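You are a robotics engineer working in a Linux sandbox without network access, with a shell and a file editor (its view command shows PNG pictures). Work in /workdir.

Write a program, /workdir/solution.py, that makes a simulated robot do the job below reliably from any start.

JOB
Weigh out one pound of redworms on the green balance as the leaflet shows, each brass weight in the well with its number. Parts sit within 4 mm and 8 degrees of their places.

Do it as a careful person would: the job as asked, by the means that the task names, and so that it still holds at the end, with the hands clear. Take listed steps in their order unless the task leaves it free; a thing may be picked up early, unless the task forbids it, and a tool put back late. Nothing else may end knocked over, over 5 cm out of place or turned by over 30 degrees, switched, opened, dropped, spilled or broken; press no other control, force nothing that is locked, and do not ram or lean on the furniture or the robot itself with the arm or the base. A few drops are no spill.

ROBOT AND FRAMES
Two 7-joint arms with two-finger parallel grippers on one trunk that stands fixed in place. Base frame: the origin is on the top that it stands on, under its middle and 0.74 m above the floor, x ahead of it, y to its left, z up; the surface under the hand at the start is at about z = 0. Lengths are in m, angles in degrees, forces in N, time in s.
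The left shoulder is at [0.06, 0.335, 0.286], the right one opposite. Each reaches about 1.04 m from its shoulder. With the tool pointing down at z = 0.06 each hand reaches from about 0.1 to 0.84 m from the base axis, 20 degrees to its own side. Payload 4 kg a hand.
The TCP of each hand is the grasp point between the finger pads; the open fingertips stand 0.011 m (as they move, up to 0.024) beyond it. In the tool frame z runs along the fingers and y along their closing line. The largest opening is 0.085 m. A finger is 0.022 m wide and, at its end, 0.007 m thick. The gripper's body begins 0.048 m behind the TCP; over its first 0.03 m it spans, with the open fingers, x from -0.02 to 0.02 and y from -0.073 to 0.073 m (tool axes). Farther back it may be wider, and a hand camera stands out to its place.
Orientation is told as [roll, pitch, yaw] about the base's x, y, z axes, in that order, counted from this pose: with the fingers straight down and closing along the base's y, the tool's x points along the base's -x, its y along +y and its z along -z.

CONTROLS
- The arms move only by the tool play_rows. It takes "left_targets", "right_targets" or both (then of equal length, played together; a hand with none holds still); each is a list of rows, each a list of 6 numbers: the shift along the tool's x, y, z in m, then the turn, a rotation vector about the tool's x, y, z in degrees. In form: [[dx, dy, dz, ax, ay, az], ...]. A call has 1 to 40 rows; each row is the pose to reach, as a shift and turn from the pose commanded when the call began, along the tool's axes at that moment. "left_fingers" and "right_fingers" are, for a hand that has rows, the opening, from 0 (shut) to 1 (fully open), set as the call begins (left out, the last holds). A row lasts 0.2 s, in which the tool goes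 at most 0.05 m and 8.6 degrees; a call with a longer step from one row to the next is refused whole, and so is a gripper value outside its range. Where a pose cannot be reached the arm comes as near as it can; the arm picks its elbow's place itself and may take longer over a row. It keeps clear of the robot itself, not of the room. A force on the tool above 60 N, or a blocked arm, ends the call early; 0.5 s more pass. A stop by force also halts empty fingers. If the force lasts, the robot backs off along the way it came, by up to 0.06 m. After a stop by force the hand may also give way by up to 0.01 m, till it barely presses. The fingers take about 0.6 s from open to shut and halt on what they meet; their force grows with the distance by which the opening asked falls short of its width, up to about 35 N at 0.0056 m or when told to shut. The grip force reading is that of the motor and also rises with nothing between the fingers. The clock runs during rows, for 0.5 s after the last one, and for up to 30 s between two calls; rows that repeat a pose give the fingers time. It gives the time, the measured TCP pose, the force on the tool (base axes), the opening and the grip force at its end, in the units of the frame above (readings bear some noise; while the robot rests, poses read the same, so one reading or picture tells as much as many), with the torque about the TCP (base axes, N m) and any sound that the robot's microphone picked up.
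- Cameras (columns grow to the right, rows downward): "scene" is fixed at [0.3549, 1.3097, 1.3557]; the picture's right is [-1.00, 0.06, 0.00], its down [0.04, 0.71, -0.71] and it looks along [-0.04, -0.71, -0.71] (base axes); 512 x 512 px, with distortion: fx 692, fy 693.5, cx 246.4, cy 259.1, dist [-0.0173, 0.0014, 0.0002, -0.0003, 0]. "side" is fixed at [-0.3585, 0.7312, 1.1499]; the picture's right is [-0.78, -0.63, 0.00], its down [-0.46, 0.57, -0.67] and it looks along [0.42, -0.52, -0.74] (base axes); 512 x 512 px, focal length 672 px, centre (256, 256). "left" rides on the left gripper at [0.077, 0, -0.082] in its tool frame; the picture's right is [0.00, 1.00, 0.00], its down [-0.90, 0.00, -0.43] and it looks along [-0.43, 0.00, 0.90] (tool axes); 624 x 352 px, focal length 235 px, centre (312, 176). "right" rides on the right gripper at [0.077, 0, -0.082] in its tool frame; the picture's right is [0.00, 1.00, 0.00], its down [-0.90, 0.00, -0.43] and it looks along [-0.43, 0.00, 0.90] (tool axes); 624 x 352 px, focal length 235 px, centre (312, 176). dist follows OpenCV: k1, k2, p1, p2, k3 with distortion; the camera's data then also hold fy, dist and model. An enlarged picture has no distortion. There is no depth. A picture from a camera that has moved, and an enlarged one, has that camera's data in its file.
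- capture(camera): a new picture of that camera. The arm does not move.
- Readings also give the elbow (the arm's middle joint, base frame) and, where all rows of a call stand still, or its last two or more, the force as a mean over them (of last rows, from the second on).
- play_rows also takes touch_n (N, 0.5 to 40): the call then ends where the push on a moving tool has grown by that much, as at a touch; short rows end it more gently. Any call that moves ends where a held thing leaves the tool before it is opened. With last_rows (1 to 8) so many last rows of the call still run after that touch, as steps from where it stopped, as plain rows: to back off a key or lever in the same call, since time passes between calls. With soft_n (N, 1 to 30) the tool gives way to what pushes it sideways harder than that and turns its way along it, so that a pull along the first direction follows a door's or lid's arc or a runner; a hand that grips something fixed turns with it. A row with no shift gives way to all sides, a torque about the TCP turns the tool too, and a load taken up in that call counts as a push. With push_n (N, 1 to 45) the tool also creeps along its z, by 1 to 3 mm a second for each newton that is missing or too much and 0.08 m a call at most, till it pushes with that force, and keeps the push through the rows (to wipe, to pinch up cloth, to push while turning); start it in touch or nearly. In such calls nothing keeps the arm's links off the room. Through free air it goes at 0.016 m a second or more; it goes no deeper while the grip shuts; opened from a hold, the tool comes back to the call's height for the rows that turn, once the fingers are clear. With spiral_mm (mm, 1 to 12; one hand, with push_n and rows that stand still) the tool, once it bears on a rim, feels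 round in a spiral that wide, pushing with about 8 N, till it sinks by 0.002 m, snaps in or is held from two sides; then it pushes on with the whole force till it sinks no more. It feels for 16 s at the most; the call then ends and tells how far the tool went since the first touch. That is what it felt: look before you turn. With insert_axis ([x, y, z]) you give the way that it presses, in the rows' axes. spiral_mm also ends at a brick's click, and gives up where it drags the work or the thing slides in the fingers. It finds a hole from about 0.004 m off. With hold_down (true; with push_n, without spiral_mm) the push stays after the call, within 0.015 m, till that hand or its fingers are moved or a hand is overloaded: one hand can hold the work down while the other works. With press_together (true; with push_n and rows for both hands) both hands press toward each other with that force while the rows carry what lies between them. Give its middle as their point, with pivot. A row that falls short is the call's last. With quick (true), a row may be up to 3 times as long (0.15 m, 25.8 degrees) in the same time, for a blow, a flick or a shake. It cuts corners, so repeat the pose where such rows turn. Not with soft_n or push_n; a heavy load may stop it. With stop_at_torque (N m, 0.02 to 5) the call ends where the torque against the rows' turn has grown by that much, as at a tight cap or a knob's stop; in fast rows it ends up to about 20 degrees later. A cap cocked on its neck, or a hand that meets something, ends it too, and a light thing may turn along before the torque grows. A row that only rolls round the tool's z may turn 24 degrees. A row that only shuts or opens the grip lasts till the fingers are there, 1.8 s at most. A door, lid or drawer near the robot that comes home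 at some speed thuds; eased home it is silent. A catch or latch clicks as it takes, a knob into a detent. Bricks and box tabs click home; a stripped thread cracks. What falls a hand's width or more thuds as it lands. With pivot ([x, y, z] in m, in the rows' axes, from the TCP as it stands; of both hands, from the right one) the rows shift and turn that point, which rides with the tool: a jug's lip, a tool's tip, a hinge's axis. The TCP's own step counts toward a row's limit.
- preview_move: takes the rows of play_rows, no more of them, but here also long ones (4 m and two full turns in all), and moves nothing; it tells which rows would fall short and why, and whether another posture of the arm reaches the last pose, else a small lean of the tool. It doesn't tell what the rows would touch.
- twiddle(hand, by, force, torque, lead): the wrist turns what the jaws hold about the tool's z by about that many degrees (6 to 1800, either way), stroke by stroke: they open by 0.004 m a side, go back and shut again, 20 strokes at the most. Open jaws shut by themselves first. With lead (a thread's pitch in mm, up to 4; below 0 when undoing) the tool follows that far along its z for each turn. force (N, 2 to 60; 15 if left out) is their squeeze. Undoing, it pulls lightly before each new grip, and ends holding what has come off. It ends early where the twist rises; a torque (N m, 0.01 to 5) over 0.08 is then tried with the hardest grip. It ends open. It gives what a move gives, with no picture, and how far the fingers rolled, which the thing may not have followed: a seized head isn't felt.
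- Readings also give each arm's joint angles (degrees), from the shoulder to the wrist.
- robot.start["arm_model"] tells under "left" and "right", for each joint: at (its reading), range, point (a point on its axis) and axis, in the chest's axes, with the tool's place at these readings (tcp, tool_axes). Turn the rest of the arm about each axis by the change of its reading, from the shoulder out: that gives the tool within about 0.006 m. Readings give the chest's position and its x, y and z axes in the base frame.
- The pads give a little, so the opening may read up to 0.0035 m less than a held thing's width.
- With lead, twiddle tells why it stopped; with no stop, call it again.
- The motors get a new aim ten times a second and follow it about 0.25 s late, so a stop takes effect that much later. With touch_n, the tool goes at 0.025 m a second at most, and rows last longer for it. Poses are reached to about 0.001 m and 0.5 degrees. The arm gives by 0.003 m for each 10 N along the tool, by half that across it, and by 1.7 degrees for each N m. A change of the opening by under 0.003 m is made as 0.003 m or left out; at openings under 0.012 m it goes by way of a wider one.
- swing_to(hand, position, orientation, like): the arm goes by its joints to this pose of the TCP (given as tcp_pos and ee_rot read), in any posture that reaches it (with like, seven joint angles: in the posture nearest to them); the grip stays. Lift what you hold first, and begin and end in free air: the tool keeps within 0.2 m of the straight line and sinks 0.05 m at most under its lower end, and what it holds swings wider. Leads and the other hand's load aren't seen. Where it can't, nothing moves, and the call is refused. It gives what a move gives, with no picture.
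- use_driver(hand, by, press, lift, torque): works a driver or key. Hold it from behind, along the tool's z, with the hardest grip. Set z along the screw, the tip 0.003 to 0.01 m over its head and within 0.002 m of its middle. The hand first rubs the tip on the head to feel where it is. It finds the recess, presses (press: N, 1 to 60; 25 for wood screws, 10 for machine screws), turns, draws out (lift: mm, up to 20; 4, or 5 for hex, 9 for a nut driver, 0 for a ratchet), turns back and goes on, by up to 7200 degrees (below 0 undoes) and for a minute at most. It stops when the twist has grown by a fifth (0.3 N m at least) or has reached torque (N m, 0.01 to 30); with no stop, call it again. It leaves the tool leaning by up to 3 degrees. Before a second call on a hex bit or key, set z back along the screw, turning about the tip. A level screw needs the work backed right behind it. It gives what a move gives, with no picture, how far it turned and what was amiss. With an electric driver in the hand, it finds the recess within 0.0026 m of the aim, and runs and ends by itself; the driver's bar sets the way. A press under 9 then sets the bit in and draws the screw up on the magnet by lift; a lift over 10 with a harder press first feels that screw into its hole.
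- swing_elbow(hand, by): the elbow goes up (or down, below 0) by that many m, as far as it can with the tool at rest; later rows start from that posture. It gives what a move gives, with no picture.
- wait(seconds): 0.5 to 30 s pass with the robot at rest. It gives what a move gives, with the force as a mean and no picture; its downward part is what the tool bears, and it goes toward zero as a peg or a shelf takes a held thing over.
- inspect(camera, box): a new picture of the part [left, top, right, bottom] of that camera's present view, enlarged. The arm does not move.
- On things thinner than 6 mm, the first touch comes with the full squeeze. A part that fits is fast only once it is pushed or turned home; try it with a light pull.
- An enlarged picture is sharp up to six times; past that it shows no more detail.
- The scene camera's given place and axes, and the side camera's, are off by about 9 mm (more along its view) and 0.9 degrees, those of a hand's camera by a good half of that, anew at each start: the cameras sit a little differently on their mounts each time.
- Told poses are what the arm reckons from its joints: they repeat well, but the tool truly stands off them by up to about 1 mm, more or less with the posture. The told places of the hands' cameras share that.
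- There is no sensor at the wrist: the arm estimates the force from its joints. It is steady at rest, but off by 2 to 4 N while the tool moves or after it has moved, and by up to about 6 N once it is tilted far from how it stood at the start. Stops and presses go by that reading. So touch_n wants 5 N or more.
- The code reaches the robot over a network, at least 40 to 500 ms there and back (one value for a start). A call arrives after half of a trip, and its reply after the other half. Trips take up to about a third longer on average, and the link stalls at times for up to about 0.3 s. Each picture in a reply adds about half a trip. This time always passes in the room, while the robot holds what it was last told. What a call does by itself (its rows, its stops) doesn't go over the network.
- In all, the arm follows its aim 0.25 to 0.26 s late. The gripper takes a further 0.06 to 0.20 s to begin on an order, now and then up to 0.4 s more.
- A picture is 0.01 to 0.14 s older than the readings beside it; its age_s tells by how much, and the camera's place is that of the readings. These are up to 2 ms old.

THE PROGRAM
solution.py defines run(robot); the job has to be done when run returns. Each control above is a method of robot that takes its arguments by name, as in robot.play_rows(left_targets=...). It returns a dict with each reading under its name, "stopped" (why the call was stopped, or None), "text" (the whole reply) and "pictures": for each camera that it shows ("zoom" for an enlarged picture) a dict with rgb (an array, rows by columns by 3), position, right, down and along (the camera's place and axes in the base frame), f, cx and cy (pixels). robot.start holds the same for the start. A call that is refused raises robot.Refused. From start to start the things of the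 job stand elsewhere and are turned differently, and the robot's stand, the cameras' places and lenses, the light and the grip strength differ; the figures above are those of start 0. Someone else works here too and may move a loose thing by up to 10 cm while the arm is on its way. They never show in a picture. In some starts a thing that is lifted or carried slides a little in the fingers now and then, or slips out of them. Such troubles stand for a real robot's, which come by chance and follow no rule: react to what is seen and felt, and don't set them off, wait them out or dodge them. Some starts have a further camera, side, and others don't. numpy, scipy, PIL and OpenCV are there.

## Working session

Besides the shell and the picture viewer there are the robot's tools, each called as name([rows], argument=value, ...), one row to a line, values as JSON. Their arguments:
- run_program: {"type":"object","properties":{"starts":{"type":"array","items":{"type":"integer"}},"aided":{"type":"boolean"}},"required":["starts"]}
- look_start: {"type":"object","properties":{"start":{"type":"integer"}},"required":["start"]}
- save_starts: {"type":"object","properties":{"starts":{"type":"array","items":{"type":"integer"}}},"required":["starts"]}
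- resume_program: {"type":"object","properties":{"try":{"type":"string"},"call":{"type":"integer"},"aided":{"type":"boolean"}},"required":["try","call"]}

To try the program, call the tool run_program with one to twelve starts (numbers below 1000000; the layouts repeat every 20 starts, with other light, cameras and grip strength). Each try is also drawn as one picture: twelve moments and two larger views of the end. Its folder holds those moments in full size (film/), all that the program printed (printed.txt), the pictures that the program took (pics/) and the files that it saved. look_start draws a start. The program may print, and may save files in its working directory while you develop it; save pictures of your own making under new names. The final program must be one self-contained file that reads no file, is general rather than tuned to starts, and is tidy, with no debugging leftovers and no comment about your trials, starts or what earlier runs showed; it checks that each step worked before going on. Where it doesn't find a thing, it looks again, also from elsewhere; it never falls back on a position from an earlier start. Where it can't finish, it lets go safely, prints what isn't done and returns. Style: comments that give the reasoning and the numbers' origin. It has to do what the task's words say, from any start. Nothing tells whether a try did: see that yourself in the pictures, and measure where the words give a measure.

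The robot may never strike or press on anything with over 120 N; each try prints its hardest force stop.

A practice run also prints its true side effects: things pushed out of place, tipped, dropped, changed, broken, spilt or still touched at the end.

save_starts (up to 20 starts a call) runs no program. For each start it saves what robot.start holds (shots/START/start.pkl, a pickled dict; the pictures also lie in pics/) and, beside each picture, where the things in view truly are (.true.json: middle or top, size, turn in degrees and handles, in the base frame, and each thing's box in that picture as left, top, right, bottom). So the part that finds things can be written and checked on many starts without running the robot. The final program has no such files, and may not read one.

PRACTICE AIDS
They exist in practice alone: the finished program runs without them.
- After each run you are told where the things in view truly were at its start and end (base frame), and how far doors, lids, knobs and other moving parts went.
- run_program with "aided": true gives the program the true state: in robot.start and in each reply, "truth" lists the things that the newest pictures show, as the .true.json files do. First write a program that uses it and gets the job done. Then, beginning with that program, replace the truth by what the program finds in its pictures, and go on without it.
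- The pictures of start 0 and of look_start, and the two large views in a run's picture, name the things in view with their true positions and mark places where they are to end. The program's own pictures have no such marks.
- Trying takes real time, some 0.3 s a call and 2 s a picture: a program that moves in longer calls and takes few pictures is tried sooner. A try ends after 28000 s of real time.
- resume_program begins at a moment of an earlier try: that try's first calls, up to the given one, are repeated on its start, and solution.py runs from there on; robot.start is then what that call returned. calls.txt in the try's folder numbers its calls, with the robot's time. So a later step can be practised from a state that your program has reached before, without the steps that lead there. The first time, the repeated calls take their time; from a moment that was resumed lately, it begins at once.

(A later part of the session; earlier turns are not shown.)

```bash
cd /workdir && ls && wc -l src/*.py && cat build.sh && cat src/00_head.py src/10_geometry.py src/20_shapes.py
```

```text
build.sh
dev
pics
runs
shots
solution.py
src
start0
v
    25 src/00_head.py
   111 src/10_geometry.py
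   242 src/20_shapes.py
   143 src/30_camera.py
   112 src/40_kinematics.py
   125 src/45_room.py
   255 src/50_arm.py
    48 src/55_look.py
   155 src/60_fit.py
   163 src/65_search.py
   244 src/70_scene.py
   266 src/75_plan.py
   194 src/80_handle.py
    94 src/90_job.py
  2177 total
#!/bin/bash
# build.sh [extra dev files]: concatenates src into solution.py
cd /workdir; cat src/[0-9]*.py "$@" > solution.py
"""Weighs out one pound of redworms on the green balance, in the leaflet's order.

The black plate goes on the left pan and the white holder on the right one; then the
8, 4, 2 and 2 oz weights go into their wells, and the four cups of worms into the holder.

Only the two hand cameras are used. Every part has a model of its edges, which is fitted
to enlarged pictures; fitting the flat parts from many sides also tells how the cameras
sit on their mounts. Each part is measured just before it is taken, again in the fingers
and just above its place, and once more after it is let go. A part that lies on its side
is first stood up at a free spot; one that slips or is moved is searched for and taken anew.

Lengths are in metres and angles in degrees. A pose is a 4 x 4 matrix in the base frame.
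"""
from collections import namedtuple
from contextlib import suppress
from functools import lru_cache
from itertools import product
from operator import itemgetter

import cv2
import numpy as np
from numpy.linalg import inv
from scipy.linalg import block_diag
from scipy.spatial.transform import Rotation

# ----------------------------------------------------------------------------
# Rigid motions and convex solids
# ----------------------------------------------------------------------------
X, Y, Z = np.eye(3)


def rigid(shift=(0, 0, 0), turn=(0, 0, 0)):
    """Pose from a shift and a rotation vector in radians."""
    pose = np.eye(4)
    pose[:3, :3] = cv2.Rodrigues(np.asarray(turn, float))[0]
    pose[:3, 3] = shift
    return pose


def spin(axis, degrees):
    return rigid(turn=np.asarray(axis) * np.radians(degrees))


def carry(pose, points):
    """Points given in a pose's frame, told in the frame that holds the pose."""
    return np.asarray(points) @ pose[:3, :3].T + pose[:3, 3]


def twist(pose):
    """The reverse of rigid(), as one vector of six."""
    return np.r_[pose[:3, 3], Rotation.from_matrix(pose[:3, :3]).as_rotvec()]


def unit(v):
    return v / np.maximum(np.linalg.norm(v, axis=-1, keepdims=True), 1e-12)


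def angle(a, b):
    return np.degrees(np.arccos(np.clip(unit(a) @ unit(b), -1, 1)))


def tilt(pose):
    return angle(pose[:3, 2], Z)


def heading(pose):
    return np.degrees(np.arctan2(pose[1, 0], pose[0, 0]))


def aligned(a, b):
    """The least turn that takes direction a to direction b."""
    axis = np.cross(a, b)
    if np.linalg.norm(axis) < 1e-9:
        axis = np.cross(a, X if abs(a[0]) < 0.9 else Y)
    return spin(unit(axis), angle(a, b))


def turned_about(pose, point, turn):
    return rigid(point) @ turn @ rigid(-np.asarray(point)) @ pose


def shifted(poses, back=0.0, up=0.0):
    """Tool poses drawn back along their own z and raised."""
    out = np.array(poses)
    out[..., :3, 3] += up * Z - back * out[..., :3, 2]
    return out


def blend(a, b, share):
    step = twist(inv(a) @ b) * share
    return a @ rigid(step[:3], step[3:])


# A convex solid is an array of planes (nx, ny, nz, d), inside where all n.p < d.
def box(x, y, z):
    return np.array([[-1, 0, 0, -x[0]], [1, 0, 0, x[1]], [0, -1, 0, -y[0]],
                     [0, 1, 0, y[1]], [0, 0, -1, -z[0]], [0, 0, 1, z[1]]], float)


def cone(z0, r0, z1, r1, x=0.0, y=0.0, sides=20):
    a = np.arange(sides) * 2 * np.pi / sides
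    n = unit(np.c_[np.cos(a), np.sin(a), np.full(sides, (r0 - r1) / (z1 - z0))])
    on = np.c_[x + r0 * np.cos(a), y + r0 * np.sin(a), np.full(sides, z0)]
    planes = np.r_[np.c_[n, (n * on).sum(1)], [[0, 0, -1, -z0], [0, 0, 1, z1]]]
    # A flat cone has a sharp rim, beside which distance() would err far low; an upright wall blunts it.
    wide = max(r0, r1)
    return np.r_[planes, cone(z0, wide, z1, wide, x, y, sides)] if 2 * abs(r0 - r1) > z1 - z0 else planes


def placed(solid, pose):
    n = solid[:, :3] @ pose[:3, :3].T
    return np.c_[n, solid[:, 3] + n @ pose[:3, 3]]


def distance(solid, points):
    """How far points lie outside a solid. It errs low at corners, the safe side."""
    return (points @ solid[:, :3].T - solid[:, 3]).max(-1)


def hidden(solids, eye, points, slack=0.0005):
    """Which points the solids, shrunk by slack, hide from the eye."""
    out = np.zeros(len(points), bool)
    if len(points) == 0:
        return out
    middle = points.mean(0)
    rays, radius = (points - eye).T, np.linalg.norm(points - middle, axis=1).max()
    for solid in solids:
        room = solid[:, 3] - slack - solid[:, :3] @ eye
        if np.maximum(room, room - solid[:, :3] @ (middle - eye) + radius).min() < 0:
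            continue  # the eye and all the points lie outside one and the same face
        rate = solid[:, :3] @ rays + 1e-15
        t = room[:, None] / rate
        out |= np.where(rate < 0, t, 0).max(0, initial=0) < np.where(rate < 0, 1, t).min(0, initial=1)
    return out


# ----------------------------------------------------------------------------
# The things of the job. Each frame has its origin in the middle of the foot,
# z up. Sizes are the parts' own, measured in enlarged pictures.
# ----------------------------------------------------------------------------
def line(a, b, step):
    """Points along an edge, each with its direction: rows of six."""
    a, b = np.array(a, float), np.array(b, float)
    n = max(1, round(np.linalg.norm(b - a) / step))
    return np.c_[a + (np.arange(n)[:, None] + 0.5) / n * (b - a), np.tile(unit(b - a), (n, 1))]


def loop(corners, step):
    return np.concatenate([line(a, b, step) for a, b in zip(corners, np.roll(corners, 1, 0))])


def oblong(hx, hy, z, step, x=0.0):
    return loop([(x - hx, -hy, z), (x + hx, -hy, z), (x + hx, hy, z), (x - hx, hy, z)], step)


def ring(r, z, step, x=0.0, y=0.0):
    a = np.linspace(0, 2 * np.pi, max(8, round(2 * np.pi * r / step)), endpoint=False)
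    return np.c_[x + r * np.cos(a), y + r * np.sin(a), z + 0 * a, -np.sin(a), np.cos(a), 0 * a]


def flanks(eye, z0, r0, z1, r1, step):
    """The two lines along which the eye grazes a cone."""
    r = r0 + (r1 - r0) * (eye[2] - z0) / (z1 - z0)
    half = np.arccos(np.clip(r / max(np.hypot(*eye[:2]), 1e-9), -1, 1))
    return np.concatenate([
        line((r0 * np.cos(a), r0 * np.sin(a), z0), (r1 * np.cos(a), r1 * np.sin(a), z1), step)
        for a in np.arctan2(eye[1], eye[0]) + np.array([-half, half])])


class Shape:
    """solids: what it fills. shell: points on its outside. edges(eye): what a picture shows.

    grips: the round stretches that fingers can take, as (z from, z to, diameter).
    face: the plane, as a pose, whose edges are searched for in the first pictures.
    gaudy: those of its solids that could be taken for brass or worms.
    turns: the turns about z, in degrees, after which it is the same thing in the same place.
    sure: a fit that finds this share of the edges needs no second try.
    """
    round = clear = level = False
    grips = gaudy = ()
    turns, sure = (0,), 0.78

    def finish(self, shell):
        self.shell = np.concatenate(shell)[:, :3]
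        self.middle = (self.shell.min(0) + self.shell.max(0)) / 2
        self.radius = np.linalg.norm(self.shell - self.middle, axis=1).max()
        self.foot = self.shell[self.shell[:, 2] == 0]

    def edges(self, eye):
        return self.creases


class Round(Shape):
    """A solid of revolution: a stack of cones (z0, r0, z1, r1)."""
    round, turns = True, range(0, 360, 15)

    def __init__(self, name, colour, stack, rings, grips, step, coloured=None):
        self.name, self.colour, self.stack, self.grips, self.step = name, colour, stack, grips, step
        self.solids = self.gaudy = [cone(*part, sides=24) for part in stack]
        self.creases = np.concatenate([ring(r, z, step) for z, r in rings])
        self.coloured = [np.array([ring(r0, z0, r0 / 3), ring(r1, z1, r1 / 3)])[..., :3]
                         for z0, r0, z1, r1 in coloured or stack]
        self.finish([ring(r0 + (r1 - r0) * t, z0 + (z1 - z0) * t, r0 / 2)
                     for z0, r0, z1, r1 in stack for t in np.linspace(0, 1, 2 + int((z1 - z0) / 0.012))])

    def edges(self, eye):
        return np.concatenate([self.creases] + [flanks(eye, *part, self.step) for part in self.stack])


def weight(ounces, r, h):
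    """A body of radius r and height h under the neck and knob that all weights share."""
    neck, knob, bevel, top = 0.0047, 0.00793, 0.001, h + 0.018
    stack = [(0, r - bevel, bevel, r), (bevel, r, h, r), (h, r, h + 0.003, neck), (h + 0.003, neck, h + 0.009, neck),
             (h + 0.009, knob, top - bevel, knob), (top - bevel, knob, top, knob - bevel)]
    rings = [(0, r - bevel), (bevel, r), (h, r), (h + 0.009, knob), (top - bevel, knob), (top, knob - bevel)]
    return Round(f"{ounces} oz weight", "brass", stack, rings,
                 [(bevel, h, 2 * r), (h + 0.009, top - bevel, 2 * knob)], 0.001)


EIGHT, FOUR, TWO = weight(8, 0.01746, 0.0248), weight(4, 0.01389, 0.0177), weight(2, 0.01087, 0.0114)
WEIGHTS = (EIGHT, FOUR, TWO)


class Cup(Round):
    """An open cup with a clear wall, full of worms."""
    clear = True
    FOOT, RIM, HEIGHT = 0.0236, 0.0278, 0.0672

    def __init__(self):
        super().__init__("cup of redworms", "red", [(0, self.FOOT, self.HEIGHT, self.RIM)],
                         [(0, self.FOOT), (self.HEIGHT, self.RIM)], [(0.015, 0.064, 0.055), (0.002, 0.028, 0.051)],
                         0.002, coloured=[(0.002, 0.022, 0.061, 0.025)])

    def facing(self, eye, points):
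        """How squarely the eye sees the wall's outside at these points; below 0 it is turned away."""
        outward = np.c_[unit(points[:, :2]), np.full(len(points), (self.FOOT - self.RIM) / self.HEIGHT)]
        return (unit(eye - points) * outward).sum(1)

    def edges(self, eye):
        """Within the outline only the near rim shows, and only where the wall is seen aslant and looks milky."""
        z, facing = self.creases[:, 2], self.facing(eye, self.creases[:, :3])
        unseen = np.where(z > 0, (eye[2] > z) & (facing > 0.75), (eye[2] < z) & (facing > 0))
        return np.r_[self.creases[~unseen], flanks(eye, *self.stack[0], self.step)]

    def near_rim(self, eye, points):
        return (points[:, 2] == self.HEIGHT) & (eye[2] > self.HEIGHT) & (self.facing(eye, points) > 0.1)


CUP = Cup()


class Tray(Shape):
    """A square slab with four wells, a post to lift it by and a foot that fits its pan."""
    HALF, UNDER, FLOOR, TOP, PITCH = 0.064, 0.012, 0.016, 0.024, 0.032
    POST = (TOP, 0.007, 0.062, 0.007)
    grips = [(TOP, 0.062, 0.014)]

    def __init__(self, name, colour, foot, wells, turns):
        self.name, self.colour, self.tint, self.turns = name, colour, colour, turns
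        self.face = rigid(self.TOP * Z)
        self.wells = [(i * self.PITCH, j * self.PITCH, r) for i, j, r in wells]
        side = (-self.HALF, self.HALF)
        self.solids = [box(side, side, (self.UNDER, self.TOP)), cone(*self.POST),
                       box((-foot[0], foot[0]), (-foot[1], foot[1]), (0, self.UNDER))]
        self.creases = np.concatenate(
            [oblong(self.HALF, self.HALF, self.TOP, 0.003), oblong(self.HALF, self.HALF, self.UNDER, 0.006),
             ring(0.0065, 0.0617, 0.003)] + [ring(r, self.TOP, 0.003, x, y) for x, y, r in self.wells])
        self.finish([oblong(self.HALF, self.HALF, z, 0.012) for z in (self.UNDER, self.TOP)]
                    + [oblong(*foot, 0, 0.015), ring(0.007, 0.062, 0.01)])

    def edges(self, eye):
        return np.concatenate([self.creases, flanks(eye, *self.POST, 0.004)])

    def seat(self, x, y):
        return rigid((x, y, self.FLOOR))


# Seen from the dial's face, as in the leaflet: 8 oz back left, 4 oz back right, 2 oz in front.
PLATE = Tray("black weight plate", "black", (0.0517, 0.0397),
             [(-1, 1, 0.01875), (1, 1, 0.01525), (-1, -1, 0.0123), (1, -1, 0.0123)], (0,))
HOLDER = Tray("white cup holder", "white", (0.0457, 0.0457),
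              [(-1, 1, 0.0257), (1, 1, 0.0257), (-1, -1, 0.0257), (1, -1, 0.0257)], (0, 90, 180, 270))


class Balance(Shape):
    """x runs from the left pan to the right one; the dial faces -y. lean is the right pan's rise."""
    name, colour, tint, level = "green balance", "green", "white", True
    sure = 1  # a pan's rim shows as three lines side by side, and a fit that is one line off finds most of them
    ARM, FLOOR, RIM, UNDER, WALL = 0.085, 0.077, 0.0853, 0.073, 0.0031
    TRAVEL = 0.003  # the beam stops at 2 degrees
    LOWEST = 0.0733  # a tray's foot in a pan that is down on its stop
    PANS = {-1: (0.0532, 0.0412), 1: (0.0472, 0.0472)}  # inner half sizes

    def __init__(self, lean=0.0):
        self.lean, self.face = lean, rigid(self.RIM * Z)
        self.solids = [box((-0.135, 0.135), (-0.052, 0.052), (0, 0.013)),
                       box((-0.11, 0.11), (-0.028, 0.028), (0.013, 0.035)),
                       box((-0.02, 0.02), (-0.028, 0.028), (0.035, 0.058)),
                       box((-0.005, 0.005), (0.005, 0.015), (0.058, 0.107)),
                       box((-0.017, 0.017), (0.0098, 0.0142), (0.107, 0.138))]
        self.gaudy = [box((-0.05, 0.05), (-0.034, 0.034), (0.013, 0.056)), self.solids[-1]]  # pins, nameplate, dial
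        creases = [oblong(0.1348, 0.0518, 0.0125, 0.008), oblong(0.1342, 0.0512, 0, 0.012),
                   oblong(0.017, 0.0022, 0.138, 0.004) + [0, 0.012, 0, 0, 0, 0]]
        for side, (ix, iy) in self.PANS.items():
            x, up, ox, oy = side * self.ARM, side * lean, ix + self.WALL, iy + self.WALL
            tall = (self.UNDER + up, self.RIM + up)
            self.solids += [box((x - ox, x + ox), (-oy, oy), (tall[0], self.FLOOR + up))]
            self.solids += [box((x - ox, x + ox), y, tall) for y in ((-oy, -iy), (iy, oy))]
            self.solids += [box(s, (-oy, oy), tall) for s in ((x - ox, x - ix), (x + ix, x + ox))]
            creases += [oblong(ix, iy, self.RIM + up, 0.005, x), oblong(ix, iy, self.FLOOR + up, 0.005, x),
                        oblong(ox, oy, self.RIM + up, 0.005, x), oblong(ox, oy, self.UNDER + up, 0.005, x)]
        self.creases = np.concatenate(creases)
        self.finish([self.creases[::5]])

    def seat(self, x, y):
        return rigid((x, y, self.FLOOR + np.sign(x) * self.lean))


class Board(Shape):
    name, colour, tint = "board", "wood", "wood"
    HALF, THICK = (0.17, 0.1425), 0.009

    def __init__(self):
        hx, hy = self.HALF
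        self.face = rigid(self.THICK * Z)
        self.solids = [box((-hx, hx), (-hy, hy), (0, self.THICK))]
        self.creases = oblong(hx, hy, self.THICK, 0.008)
        self.finish([self.creases[::4]])


class Leaflet(Shape):
    """A card that leans back on its stand. Its frame lies as the base's; it faces -x."""
    name, colour, tint = "leaflet", "white", "white"
    FOOT, HEAD, HALF = np.array([-0.0965, 0, 0]), np.array([0.055, 0, 0.265]), 0.21

    def __init__(self):
        front = unit(np.cross(self.HEAD - self.FOOT, Y))
        self.face = rigid((self.FOOT + self.HEAD) / 2) @ aligned(Z, front)
        self.solids = [np.r_[box((-0.0965, 0.0965), (-self.HALF, self.HALF), (0, 0.265)),
                             [np.r_[front, front @ self.FOOT]]]]
        self.gaudy, wide = self.solids, self.HALF * Y
        self.creases = loop([self.FOOT - wide, self.FOOT + wide, self.HEAD + wide, self.HEAD - wide], 0.008)
        self.finish([self.creases[::4], oblong(0.0965, self.HALF, 0, 0.05)])


class Floor(Shape):
    """What shows past the bench's left end and near edge, in the leaflet's frame. Parts of it are yellowish."""
    name = "floor"

    def __init__(self):
        far, below = (-3, 3), (-0.1, -0.04)
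        self.solids = self.gaudy = [box(far, (0.7, 3), below), box((-3, -0.7), far, below)]
        self.finish([oblong(3, 3, -0.1, 1)])


BOARD, LEAFLET, FLOOR = Board(), Leaflet(), Floor()
BALANCE, *TIPPED = [Balance(lean * Balance.TRAVEL) for lean in (0, -1, 1)]


class Thing:
    """A shape at a pose in the base frame, and the place in which it sits, if any."""

    def __init__(self, shape, pose, place=None):
        self.shape, self.pose, self.place = shape, pose, place

    @property
    def middle(self):
        return carry(self.pose, self.shape.middle)

    @property
    def shell(self):
        return carry(self.pose, self.shape.shell)

    @property
    def solids(self):
        return [placed(solid, self.pose) for solid in self.shape.solids]
```

```bash
cd /workdir && cat src/90_job.py
```

```text
# ----------------------------------------------------------------------------
# The job
# ----------------------------------------------------------------------------
def recover(scene, setback):
    """Frees the hands, drops what is in doubt from the record, and finds it again."""
    print(f"Setback: {setback}.")
    doubted = list(setback.doubted)
    for arm in scene.arms:
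        try:
            doubted += let_go(scene, arm)
        except Setback as another:
            doubted += another.doubted
            if not arm.held:
                arm.open()
    for thing in doubted:
        scene.forget(thing)
    return list(dict.fromkeys(doubted))


def check(scene):
    """Looks at each tray from two sides and measures all that should sit on it."""
    for place in STEPS[0] + STEPS[1]:
        tray = scene.occupant(place)
        views = scene.close_views(tray, (30, 30), 0.04)
        verify(scene, tray, place, views)
        for well in PLACES:
            if well.carrier is tray.shape:
                verify(scene, scene.occupant(well), well, views)


def make_room(scene, places):
    """For when nothing that is due can be taken: clears what is on it or beside it, else pushes it into the open."""
    due = [thing for thing in scene.things if not thing.place and any(place.shape is thing.shape for place in places)]
    for thing in due:
        beside = [other for other in scene.things if other.shape.round and not other.place and other not in due
                  and np.linalg.norm(other.middle - thing.middle) < thing.shape.radius + 0.1]  # a hand's breadth
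        for arm, other in product(scene.nearest_arms(thing), scene.riders(thing) + beside):
            arm.other.park()
            plan = plan_move(scene, arm, other, None)
            if plan:
                return carry_out(scene, plan)
    for thing in due:
        for arm in scene.nearest_arms(thing) if thing.shape.round else ():
            arm.other.park()
            plan = plan_push(scene, arm, thing)
            if plan:
                push(scene, plan)
                raise Setback(f"the {thing.shape.name} had to be pushed, and may have rolled on", thing)
    raise Setback("nothing that is due can be found and taken", *due)


def work(scene):
    """Fills the places step by step. Tells whether all are filled and have been checked."""
    last_seen, searched, stalls = [], False, 0
    for _ in range(50):  # ten parts, and ample moves for stops on the way and for setbacks
        try:
            if not searched:
                scene.search(last_seen, (2 * stalls, 2 * stalls + 1))
                searched = True
            steps = [[place for place in step if not scene.occupant(place)] for step in STEPS]
            places = next(filter(None, steps), None)
            if not places:
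                check(scene)
                return True
            plan = choose(scene, places) if scene.all(BALANCE) else None
            if plan:
                carry_out(scene, plan)
            elif stalls < 8:  # enough to empty a tray and then try something else
                stalls += 1
                make_room(scene, places)
            else:
                break
        except Setback as setback:
            last_seen, searched = recover(scene, setback), False
    return False


def run(robot):
    scene, done = Scene(robot), False
    for _ in range(3):
        try:
            scene.first_look()
        except Setback as setback:
            recover(scene, setback)
        else:
            done = work(scene)
            break
    for arm in scene.arms:
        try:
            arm.park()
        except Setback as setback:
            print(f"Setback: {setback}.")
    undone = [f"placing the {place.shape.name}" for place in PLACES if not scene.occupant(place)] + ["the last check"]
    print("One pound of redworms is weighed out." if done else f"Not done: {', '.join(undone)}.")
```

```bash
cd /workdir && cat src/30_camera.py src/40_kinematics.py src/45_room.py
```

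```text
# ----------------------------------------------------------------------------
# Pictures
# ----------------------------------------------------------------------------
def camera_pose(picture):
    pose = rigid(picture["position"])
    pose[:3, :3] = Rotation.from_matrix(np.c_[picture["right"], picture["down"], picture["along"]]).as_matrix()
    return pose


def ramp(value, low, high):
    return np.clip((value - low) / (high - low), 0, 1)


def sample(image, uv):
    """The image's values at pixel places; zero outside it."""
    flat = np.asarray(uv, np.float32).reshape(-1, 2)
    padded = np.resize(flat, (len(flat) // 1000 + 1, 1000, 2))  # remap wants a map of modest sides
    values = cv2.remap(image, padded, None, cv2.INTER_LINEAR).reshape(-1, *image.shape[2:])
    return values[:len(flat)].reshape(*np.shape(uv)[:-1], *image.shape[2:])


def chroma(rgb):
    """log(red / green), log(green / blue) and the green level. The 4 keeps grain in the dark down."""
    r, g, b = cv2.split(cv2.GaussianBlur(rgb, (0, 0), 0.7) + 4)
    return np.log(r / g), np.log(g / b), g


def remembered(method):
    """Keeps a method's results in its object, so that they are freed along with that."""
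    def lookup(self, *arguments):
        if (method, arguments) not in self.results:
            self.results[method, arguments] = method(self, *arguments)
        return self.results[method, arguments]
    return lookup


class Camera:
    """A hand's camera: where it is said to sit on the tool, how far that is off, and its colour cast."""
    # The mounts are off by "a good half" of 9 mm and 0.9 degrees, more along the view.
    DOUBT = np.r_[0.004, 0.004, 0.009, np.radians([0.4, 0.4, 0.4])]

    def __init__(self, start, hand):
        picture = start["pictures"][hand]
        self.told = inv(tool_pose(start, hand)) @ camera_pose(picture)
        self.f, self.centre = picture["f"], np.array([picture["cx"], picture["cy"]])
        self.size = np.array(picture["rgb"].shape[1::-1])
        self.error = np.eye(4)
        self.cast = (0.0, 0.0)

    @property
    def mount(self):
        return self.told @ self.error

    def balance_white(self, views):
        """The bench is grey and fills more of the pictures than anything else does."""
        u, v, g = (np.concatenate([c[::3, ::3].ravel() for c in channel])
                   for channel in zip(*(chroma(view.rgb) for view in views)))
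        pale = (g > 70) & (g < 215) & (u + v < 0.45)
        count, us, vs = np.histogram2d(u[pale], v[pale], 70, [[-0.3, 0.4], [-0.3, 0.4]])
        i, j = np.unravel_index(cv2.GaussianBlur(count, (0, 0), 1.5).argmax(), count.shape)
        self.cast = (float(us[i]) + 0.005, float(vs[j]) + 0.005)


class View:
    """A picture with the pose from which it was taken."""
    # The tool stands off its told pose by up to 1 mm, differently in each posture.
    DOUBT = np.r_[0.0004, 0.0004, 0.0004, np.radians([0.07, 0.07, 0.07])]

    def __init__(self, camera, picture, width):
        self.camera, self.rgb = camera, picture["rgb"].astype(np.float32)
        self.f, self.centre = picture["f"], np.array([picture["cx"], picture["cy"]]) - 0.5
        self.size = np.array(self.rgb.shape[1::-1])
        self.told, self.error = camera_pose(picture), np.eye(4)
        self.tool = self.told @ inv(camera.told)
        self.fingers = [placed(solid, self.tool) for solid in finger_solids(width)]
        self.results = {}

    @property
    def pose(self):
        return self.told @ self.camera.error @ self.error

    @property
    def eye(self):
        return self.pose[:3, 3]

    def project(self, points):
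        """Pixel places. What lies behind the camera lands far outside the picture."""
        seen = carry(inv(self.pose), points)
        return np.clip(seen[..., :2] / np.maximum(seen[..., 2:], 1e-4) * self.f + self.centre, -2e4, 2e4)

    def inside(self, uv, margin=0):
        return ((uv >= margin) & (uv <= self.size - 1 - margin)).all(-1)

    def scale(self, point):
        """Pixels to the metre at that point."""
        return self.f / max(carry(inv(self.pose), point)[2], 0.02)

    @remembered
    def colour(self, name):
        """How much each pixel looks like that stuff, from 0 to 1.

        Against the grey bench, in (u, v) of chroma(): the boards lie at (0.14, 0.23), brass
        from (0, 0.4) to (0.5, 2), worms from (0.4, 0) to (1.2, 0.5), the balance at (-0.4, 0.25).
        """
        u, v, g = chroma(self.rgb)
        u, v = u - self.camera.cast[0], v - self.camera.cast[1]
        if name == "brass":
            return ramp(v - u, 0.25, 0.45) * ramp(u + (g / 400) ** 2, 0.04, 0.12)
        if name == "red":
            return ramp(u - v, 0.12, 0.3) * ramp(u, 0.15, 0.3) * ramp(g * np.exp(u), 20, 35)
        if name == "green":
            return ramp(-u, 0.15, 0.3) * ramp(-u - v, -0.2, -0.05)
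        wood = ramp(u + v, 0.15, 0.25) * ramp(-np.abs(v - u - 0.12), -0.3, -0.2) * ramp(g, 40, 70)
        if name == "wood":
            return wood
        # Black and white are told by their level against the pale surfaces round about.
        pale = ramp(g, 50, 80) * ramp(-np.abs(v - u), -0.3, -0.2)
        small = cv2.resize(np.dstack([g * pale, pale]), None, fx=0.125, fy=0.125, interpolation=cv2.INTER_AREA)
        small = cv2.GaussianBlur(small, (0, 0), 8)
        level = g / cv2.resize(small[..., 0] / (small[..., 1] + 1e-6) + 1, tuple(self.size))
        grey = ramp(-np.hypot(u, v), -0.3, -0.18)
        return grey * ramp(-level, -0.7, -0.5) if name == "black" else grey * (1 - wood) * ramp(level, 0.95, 1.15)

    @remembered
    def outline(self, shape, pose, gaudy):
        """The pixels that a shape covers (None: the fingers), with 2 mm to spare. pose comes as bytes, to be cached."""
        step = 4
        j, i = np.meshgrid(*(np.arange(step / 2 - 0.5, n, step) for n in self.size))
        rays = unit(np.dstack([(np.dstack([j, i]) - self.centre) / self.f, np.ones(i.shape)])) @ self.pose[:3, :3].T
        mask, solids = np.ones(i.shape, bool), self.fingers
        if shape:
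            pose = np.frombuffer(pose).reshape(4, 4)
            mask = np.linalg.norm(np.cross(rays, carry(pose, shape.middle) - self.eye), axis=2) < shape.radius + 0.01
            solids = [placed(solid, pose) for solid in (shape.gaudy if gaudy else shape.solids)]
        mask[mask] = hidden(solids, self.eye, self.eye + 2 * rays[mask], -0.002)
        return mask

    def free(self, known, gaudy=True):
        """1 where the picture shows neither the fingers nor a known thing (or its gaudy parts), else 0."""
        masks = [self.outline(None, None, False)] + [self.outline(t.shape, t.pose.tobytes(), gaudy) for t in known]
        return cv2.resize(1 - np.any(masks, 0).astype(np.float32), tuple(self.size))


# ----------------------------------------------------------------------------
# Kinematics, from robot.start["arm_model"]
# ----------------------------------------------------------------------------
HANDS = ("left", "right")
# The tool's axes at orientation [0, 0, 0]: fingers down, closing along y.
FINGERS_DOWN = np.diag([-1.0, 1.0, -1.0, 1.0])


def tool_pose(reply, hand):
    pose = np.eye(4)
    pose[:3, :3] = Rotation.from_euler("xyz", reply[hand + "_ee_rot"], degrees=True).as_matrix()
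    pose[:3, 3] = reply[hand + "_tcp_pos"]
    return pose @ FINGERS_DOWN


def turns(axis, radians):
    """Rotation matrices about one axis for an array of angles."""
    k = np.cross(np.eye(3), axis)
    radians = radians[:, None, None]
    return np.eye(3) + np.sin(radians) * k + (1 - np.cos(radians)) * (k @ k)


class Chain:
    """One arm. Postures are rows of seven angles in degrees."""

    def __init__(self, start, hand):
        model = start["arm_model"][hand]
        chest = rigid(start["chest position"])
        chest[:3, :3] = np.array(start["chest axes"]).T
        self.at = np.array(model["at"])
        self.range = np.array(model["range"])
        self.points = carry(chest, model["point"])
        self.axes = unit(np.array(model["axis"]) @ chest[:3, :3].T)
        self.tool = rigid(carry(chest, model["tcp"]))
        self.tool[:3, :3] = Rotation.from_matrix(
            chest[:3, :3] @ np.array(model["tool_axes"]).T).as_matrix()
        # With all joints at zero the arm stands straight up, its axes along
        # z, y, z, y, z, y, z: that gives the lengths and signs for solve().
        tool, points, axes = (a[0] for a in self.forward(np.zeros((1, 7))))
        self.signs = np.sign(axes.sum(1))
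        self.straight = tool[:3, :3]
        self.shoulder = np.r_[points[0, :2], points[1, 2]]
        self.upper, self.fore = points[3, 2] - points[1, 2], points[5, 2] - points[3, 2]
        self.hand = tool[2, 3] - points[5, 2]

    def forward(self, q):
        """For each posture: the tool's pose, and each joint's point and axis."""
        n = len(q)
        r, p = np.tile(np.eye(3), (n, 1, 1)), np.zeros((n, 3))
        points, axes = np.empty((n, 7, 3)), np.empty((n, 7, 3))
        for j in range(7):
            points[:, j], axes[:, j] = r @ self.points[j] + p, r @ self.axes[j]
            r = r @ turns(self.axes[j], np.radians(q[:, j] - self.at[j]))
            p = points[:, j] - r @ self.points[j]
        tool = np.tile(np.eye(4), (n, 1, 1))
        tool[:, :3, :3], tool[:, :3, 3] = r @ self.tool[:3, :3], r @ self.tool[:3, 3] + p
        return tool, points, axes

    def pose(self, q):
        return self.forward(np.array([q], float))[0][0]

    def follow(self, q, poses, steps=4):
        """The postures nearest to q that reach the poses, and which of them do."""
        q = np.array(q, float)
        for step in range(steps + 1):
            tool, points, axes = self.forward(q)
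            off = poses[:, :3, :3] @ tool[:, :3, :3].transpose(0, 2, 1)
            miss = np.c_[poses[:, :3, 3] - tool[:, :3, 3],
                         0.3 * Rotation.from_matrix(off).as_rotvec()]
            if step == steps:
                return q, np.linalg.norm(miss, axis=1) < 0.001
            jac = np.concatenate([np.cross(axes, tool[:, None, :3, 3] - points), 0.3 * axes], 2)
            gram = jac.transpose(0, 2, 1) @ jac + 1e-5 * np.eye(6)
            q += np.degrees(np.clip(jac @ np.linalg.solve(gram, miss[..., None]), -0.3, 0.3)[..., 0])

    def slack(self, q):
        """Degrees left to the nearest joint limit."""
        return np.minimum(q - self.range[:, 0], self.range[:, 1] - q).min(-1)

    def solve(self, poses, swivels=(0, -25, 25, -50, 50)):
        """Postures for the poses, and the index of the pose that each one reaches.

        The third joint is set to each swivel (0 keeps the elbow up); shoulder,
        elbow and wrist then follow as for ball joints, and follow() takes up
        the centimetre by which the real links are set off sideways.
        """
        index = np.repeat(np.arange(len(poses)), len(swivels))
        poses = poses[index]
        t3 = np.radians(np.tile(swivels, len(poses) // len(swivels)))
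        w = poses[:, :3, 3] - self.hand * poses[:, :3, 2] - self.shoulder
        cos4 = ((w ** 2).sum(1) - self.upper ** 2 - self.fore ** 2) / (2 * self.upper * self.fore)
        t4 = np.arccos(np.clip(cos4, -1, 1))
        bent = self.fore * np.sin(t4)
        out = np.sqrt(np.maximum((w[:, :2] ** 2).sum(1) - (bent * np.sin(t3)) ** 2, 0))
        t1 = np.arctan2(w[:, 1], w[:, 0]) - np.arctan2(bent * np.sin(t3), out)
        t2 = np.arctan2(out, w[:, 2]) - np.arctan2(bent * np.cos(t3), self.upper + self.fore * np.cos(t4))
        arm = turns(Z, t1) @ turns(Y, t2) @ turns(Z, t3) @ turns(Y, t4)
        m = arm.transpose(0, 2, 1) @ poses[:, :3, :3] @ self.straight.T
        # Of the wrist's two solutions, the one that stays clear of the fifth joint's limits.
        side = np.where(m[:, 0, 2] > -0.7 * np.hypot(m[:, 0, 2], m[:, 1, 2]), 1, -1)
        t5 = np.arctan2(side * m[:, 1, 2], side * m[:, 0, 2])
        t6 = side * np.arccos(np.clip(m[:, 2, 2], -1, 1))
        t7 = np.arctan2(side * m[:, 2, 1], -side * m[:, 2, 0])
        q = (np.degrees(np.c_[t1, t2, t3, t4, t5, t6, t7]) * self.signs + 180) % 360 - 180
        near = (np.abs(cos4) < 1) & (self.slack(q) > -5)
        if not near.any():
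            return np.zeros((0, 7)), np.zeros(0, int)
        q, reached = self.follow(q[near], poses[near], 3)
        good = reached & (self.slack(q) > 0)
        return q[good], index[near][good]


# ----------------------------------------------------------------------------
# Clearance: the arm and hand as balls, everything else as convex solids
# ----------------------------------------------------------------------------
FULL_OPENING = 0.085
PAD_HALF, PAD_LENGTH, PAD_THICK = 0.011, 0.0375, 0.0075
AMPLE = 0.03  # more clearance than this counts for no more


def fingertip(width):
    """How far the tips stand beyond the TCP: they ride on links 57.5 mm long."""
    return np.sqrt(0.0575 ** 2 - (width / 2 - 0.0057) ** 2) - 0.033


def knuckles(width):
    """(y, z) of a finger's inner and outer pin, and of the pins that their links hang from."""
    a, tip = width / 2, fingertip(width)
    return np.array([[a + 0.008, tip - 0.0445], [a + 0.026, tip - 0.051],
                     [0.013, -0.0775], [0.062, -0.062 - 0.3 * width]])


@lru_cache(maxsize=None)
def hand_balls(width):
    """Rows of (x, y, z, radius) in the tool frame that cover the hand at this opening."""
    a, tip = width / 2, fingertip(width)
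    inner, outer, inner_top, outer_top = knuckles(width)
    r = PAD_THICK / 2
    finger = [(x, a + 0.0105, tip - 0.011 - 0.006 * k, 0.0035) for x in (-0.004, 0.004) for k in range(6)]
    finger += [(x, a + r, tip - r - 0.005 * k, r)
               for x in np.linspace(r - PAD_HALF, PAD_HALF - r, 4) for k in range(7)]
    finger += [(x, y, tip, 0) for x in (-PAD_HALF, 0, PAD_HALF) for y in (a, a + PAD_THICK)]
    finger += [(x, *p, 0.007) for x in (-0.008, 0.008) for p in np.linspace(inner, outer, 3)]
    finger += [(x, *p, 0.007) for x in (-0.013, 0.013) for p in np.linspace(inner, inner_top, 6)[1:]]
    finger += [(x, *p, 0.009) for x in (-0.011, 0.011) for p in np.linspace(outer, outer_top, 4)[1:]]
    finger += [(0, 0.01, -0.063, 0.016), (0, 0.028, -0.085, 0.018), (0.052, 0.03, -0.15, 0.028)]
    # The body, the camera with its bracket, and the small box opposite.
    body = [(0, 0, z, 0.048) for z in (-0.138, -0.175, -0.215, -0.255)]
    body += [(0.082, 0, -0.099, 0.026), (0.05, 0, -0.115, 0.018), (0.052, 0, -0.15, 0.028),
             (-0.04, 0, -0.094, 0.023)]
    finger = np.array(finger)
    return np.r_[finger, finger * [1, -1, 1, 1], body]


def finger_solids(width):
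    """What of the fingers stands in their own camera's view, in the tool frame."""
    a, tip = width / 2, fingertip(width)
    spans = [(PAD_HALF, a, a + PAD_THICK, tip - PAD_LENGTH, tip),
             (0.008, a + PAD_THICK, a + 0.014, tip - 0.04, tip - 0.006),
             (0.016, a + 0.001, a + 0.034, -0.06, tip - 0.037), (0.02, 0, 0.073, -0.09, -0.046)]
    return [box((-hx, hx), sorted((s * y0, s * y1)), (z0, z1))
            for hx, y0, y1, z0, z1 in spans for s in (-1, 1)]


def link_balls(points):
    """Balls along the upper arm and forearm, for each posture's joint points."""
    shoulder, elbow, wrist = points[:, 1, None], points[:, 3, None], points[:, 5, None]
    t = np.linspace(0.2, 1, 5)[None, :, None]
    centres = np.concatenate([shoulder + t * (elbow - shoulder), elbow + t * (wrist - elbow)], 1)
    return centres, np.array([0.06, 0.055, 0.055, 0.06, 0.075, 0.06, 0.05, 0.05, 0.055, 0.065])


def spread(poses, balls):
    """The balls' centres at each of the poses."""
    return balls[:, :3] @ poses[:, :3, :3].transpose(0, 2, 1) + poses[:, None, :3, 3]


class Room:
    """All that the arms must not run into."""
    # The bench is 1.4 m wide and stands in a corner, under a shelf, with the leaflet at its
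    # back, in the middle. These bounds are counted from the leaflet, with 2 cm to spare.
    RIGHT_WALL, LEFT_END, BACK_WALL, SHELF_FRONT, SHELF_UNDER = -0.68, 0.68, 0.09, -0.16, 0.68
    COLUMN, SELF_MARGIN = 0.046, 0.010  # an arm's foot, and how far the robot keeps off itself

    def __init__(self, shoulders):
        self.things = []
        # Hands travel above this height, so that a thing that is not where it is believed to be
        # comes to no harm: first above the balance's dial, once that is found above the cups.
        self.travel = 0.14
        self.columns = [cone(0, self.COLUMN, s[2], self.COLUMN, s[0], s[1]) for s in shoulders]
        self.shoulders = np.array(shoulders)
        # The camera mast between the arms: foot, clamp, and a pole that leans back.
        pole = placed(cone(0, 0.025, 0.9, 0.025, sides=8), rigid(0.1 * Z) @ spin(Y, -14))
        self.mast = [cone(0, 0.048, 0.08, 0.048), box((-0.12, 0.078), (-0.032, 0.032), (0.06, 0.115)), pole]

    def set_bounds(self, x, y_min, y_max):
        """x: that of the leaflet."""
        self.x_max, self.span, far = x + self.BACK_WALL, (y_min, y_max), (-2, 2)
        self.walls = [box((self.x_max, 2), far, far), box(far, (-2, y_min), far), box(far, (y_max, 2), (-2, 0.3)),
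                      box((x + self.SHELF_FRONT, 2), far, (self.SHELF_UNDER, 2))]

    def assume_bounds(self, rightmost):
        """Until the leaflet is seen, only the space close round the arms counts as free."""
        self.set_bounds(0.62, min(-0.46, rightmost), 0.75)
        self.walls += [placed(LEAFLET.solids[0], rigid((0.61, y, 0))) for y in (-0.2, 0.1, 0.4)]

    def learn_bounds(self, leaflet):
        x, y = leaflet.pose[:2, 3]
        self.set_bounds(x, y + self.RIGHT_WALL, y + self.LEFT_END)

    def gap(self, centres, radii, skip=(), columns=True, floor=0.0):
        """The least clearance of each row of balls."""
        gaps = np.minimum(centres[..., 2] - radii - floor, AMPLE)
        # Each row's bounding ball spares the test against what is far off.
        middles = centres.mean(1)
        reach = (np.linalg.norm(centres - middles[:, None], axis=2) + radii).max(1) + AMPLE
        solids = [(solid, 0) for solid in self.walls + self.mast]
        solids += [(solid, self.SELF_MARGIN) for solid in self.columns if columns]
        for solid, margin in solids:
            rows = np.flatnonzero(distance(solid, middles) < reach + margin)
            gaps[rows] = np.minimum(gaps[rows], distance(solid, centres[rows]) - radii - margin)
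        for thing in self.things:
            if thing in skip:
                continue
            rows = np.flatnonzero(np.linalg.norm(middles - thing.middle, axis=1) < reach + thing.shape.radius)
            i, j = np.nonzero(np.linalg.norm(centres[rows] - thing.middle, axis=2)
                              < thing.shape.radius + radii + AMPLE)
            i = rows[i]
            for solid in thing.solids if len(i) else ():
                gaps[i, j] = np.minimum(gaps[i, j], distance(solid, centres[i, j]) - radii[j])
        return gaps.min(1)

    def blockers(self, skip=()):
        """The solids that can hide a thing from a camera."""
        return self.columns + self.mast + [s for t in self.things if t not in skip for s in t.solids]
```

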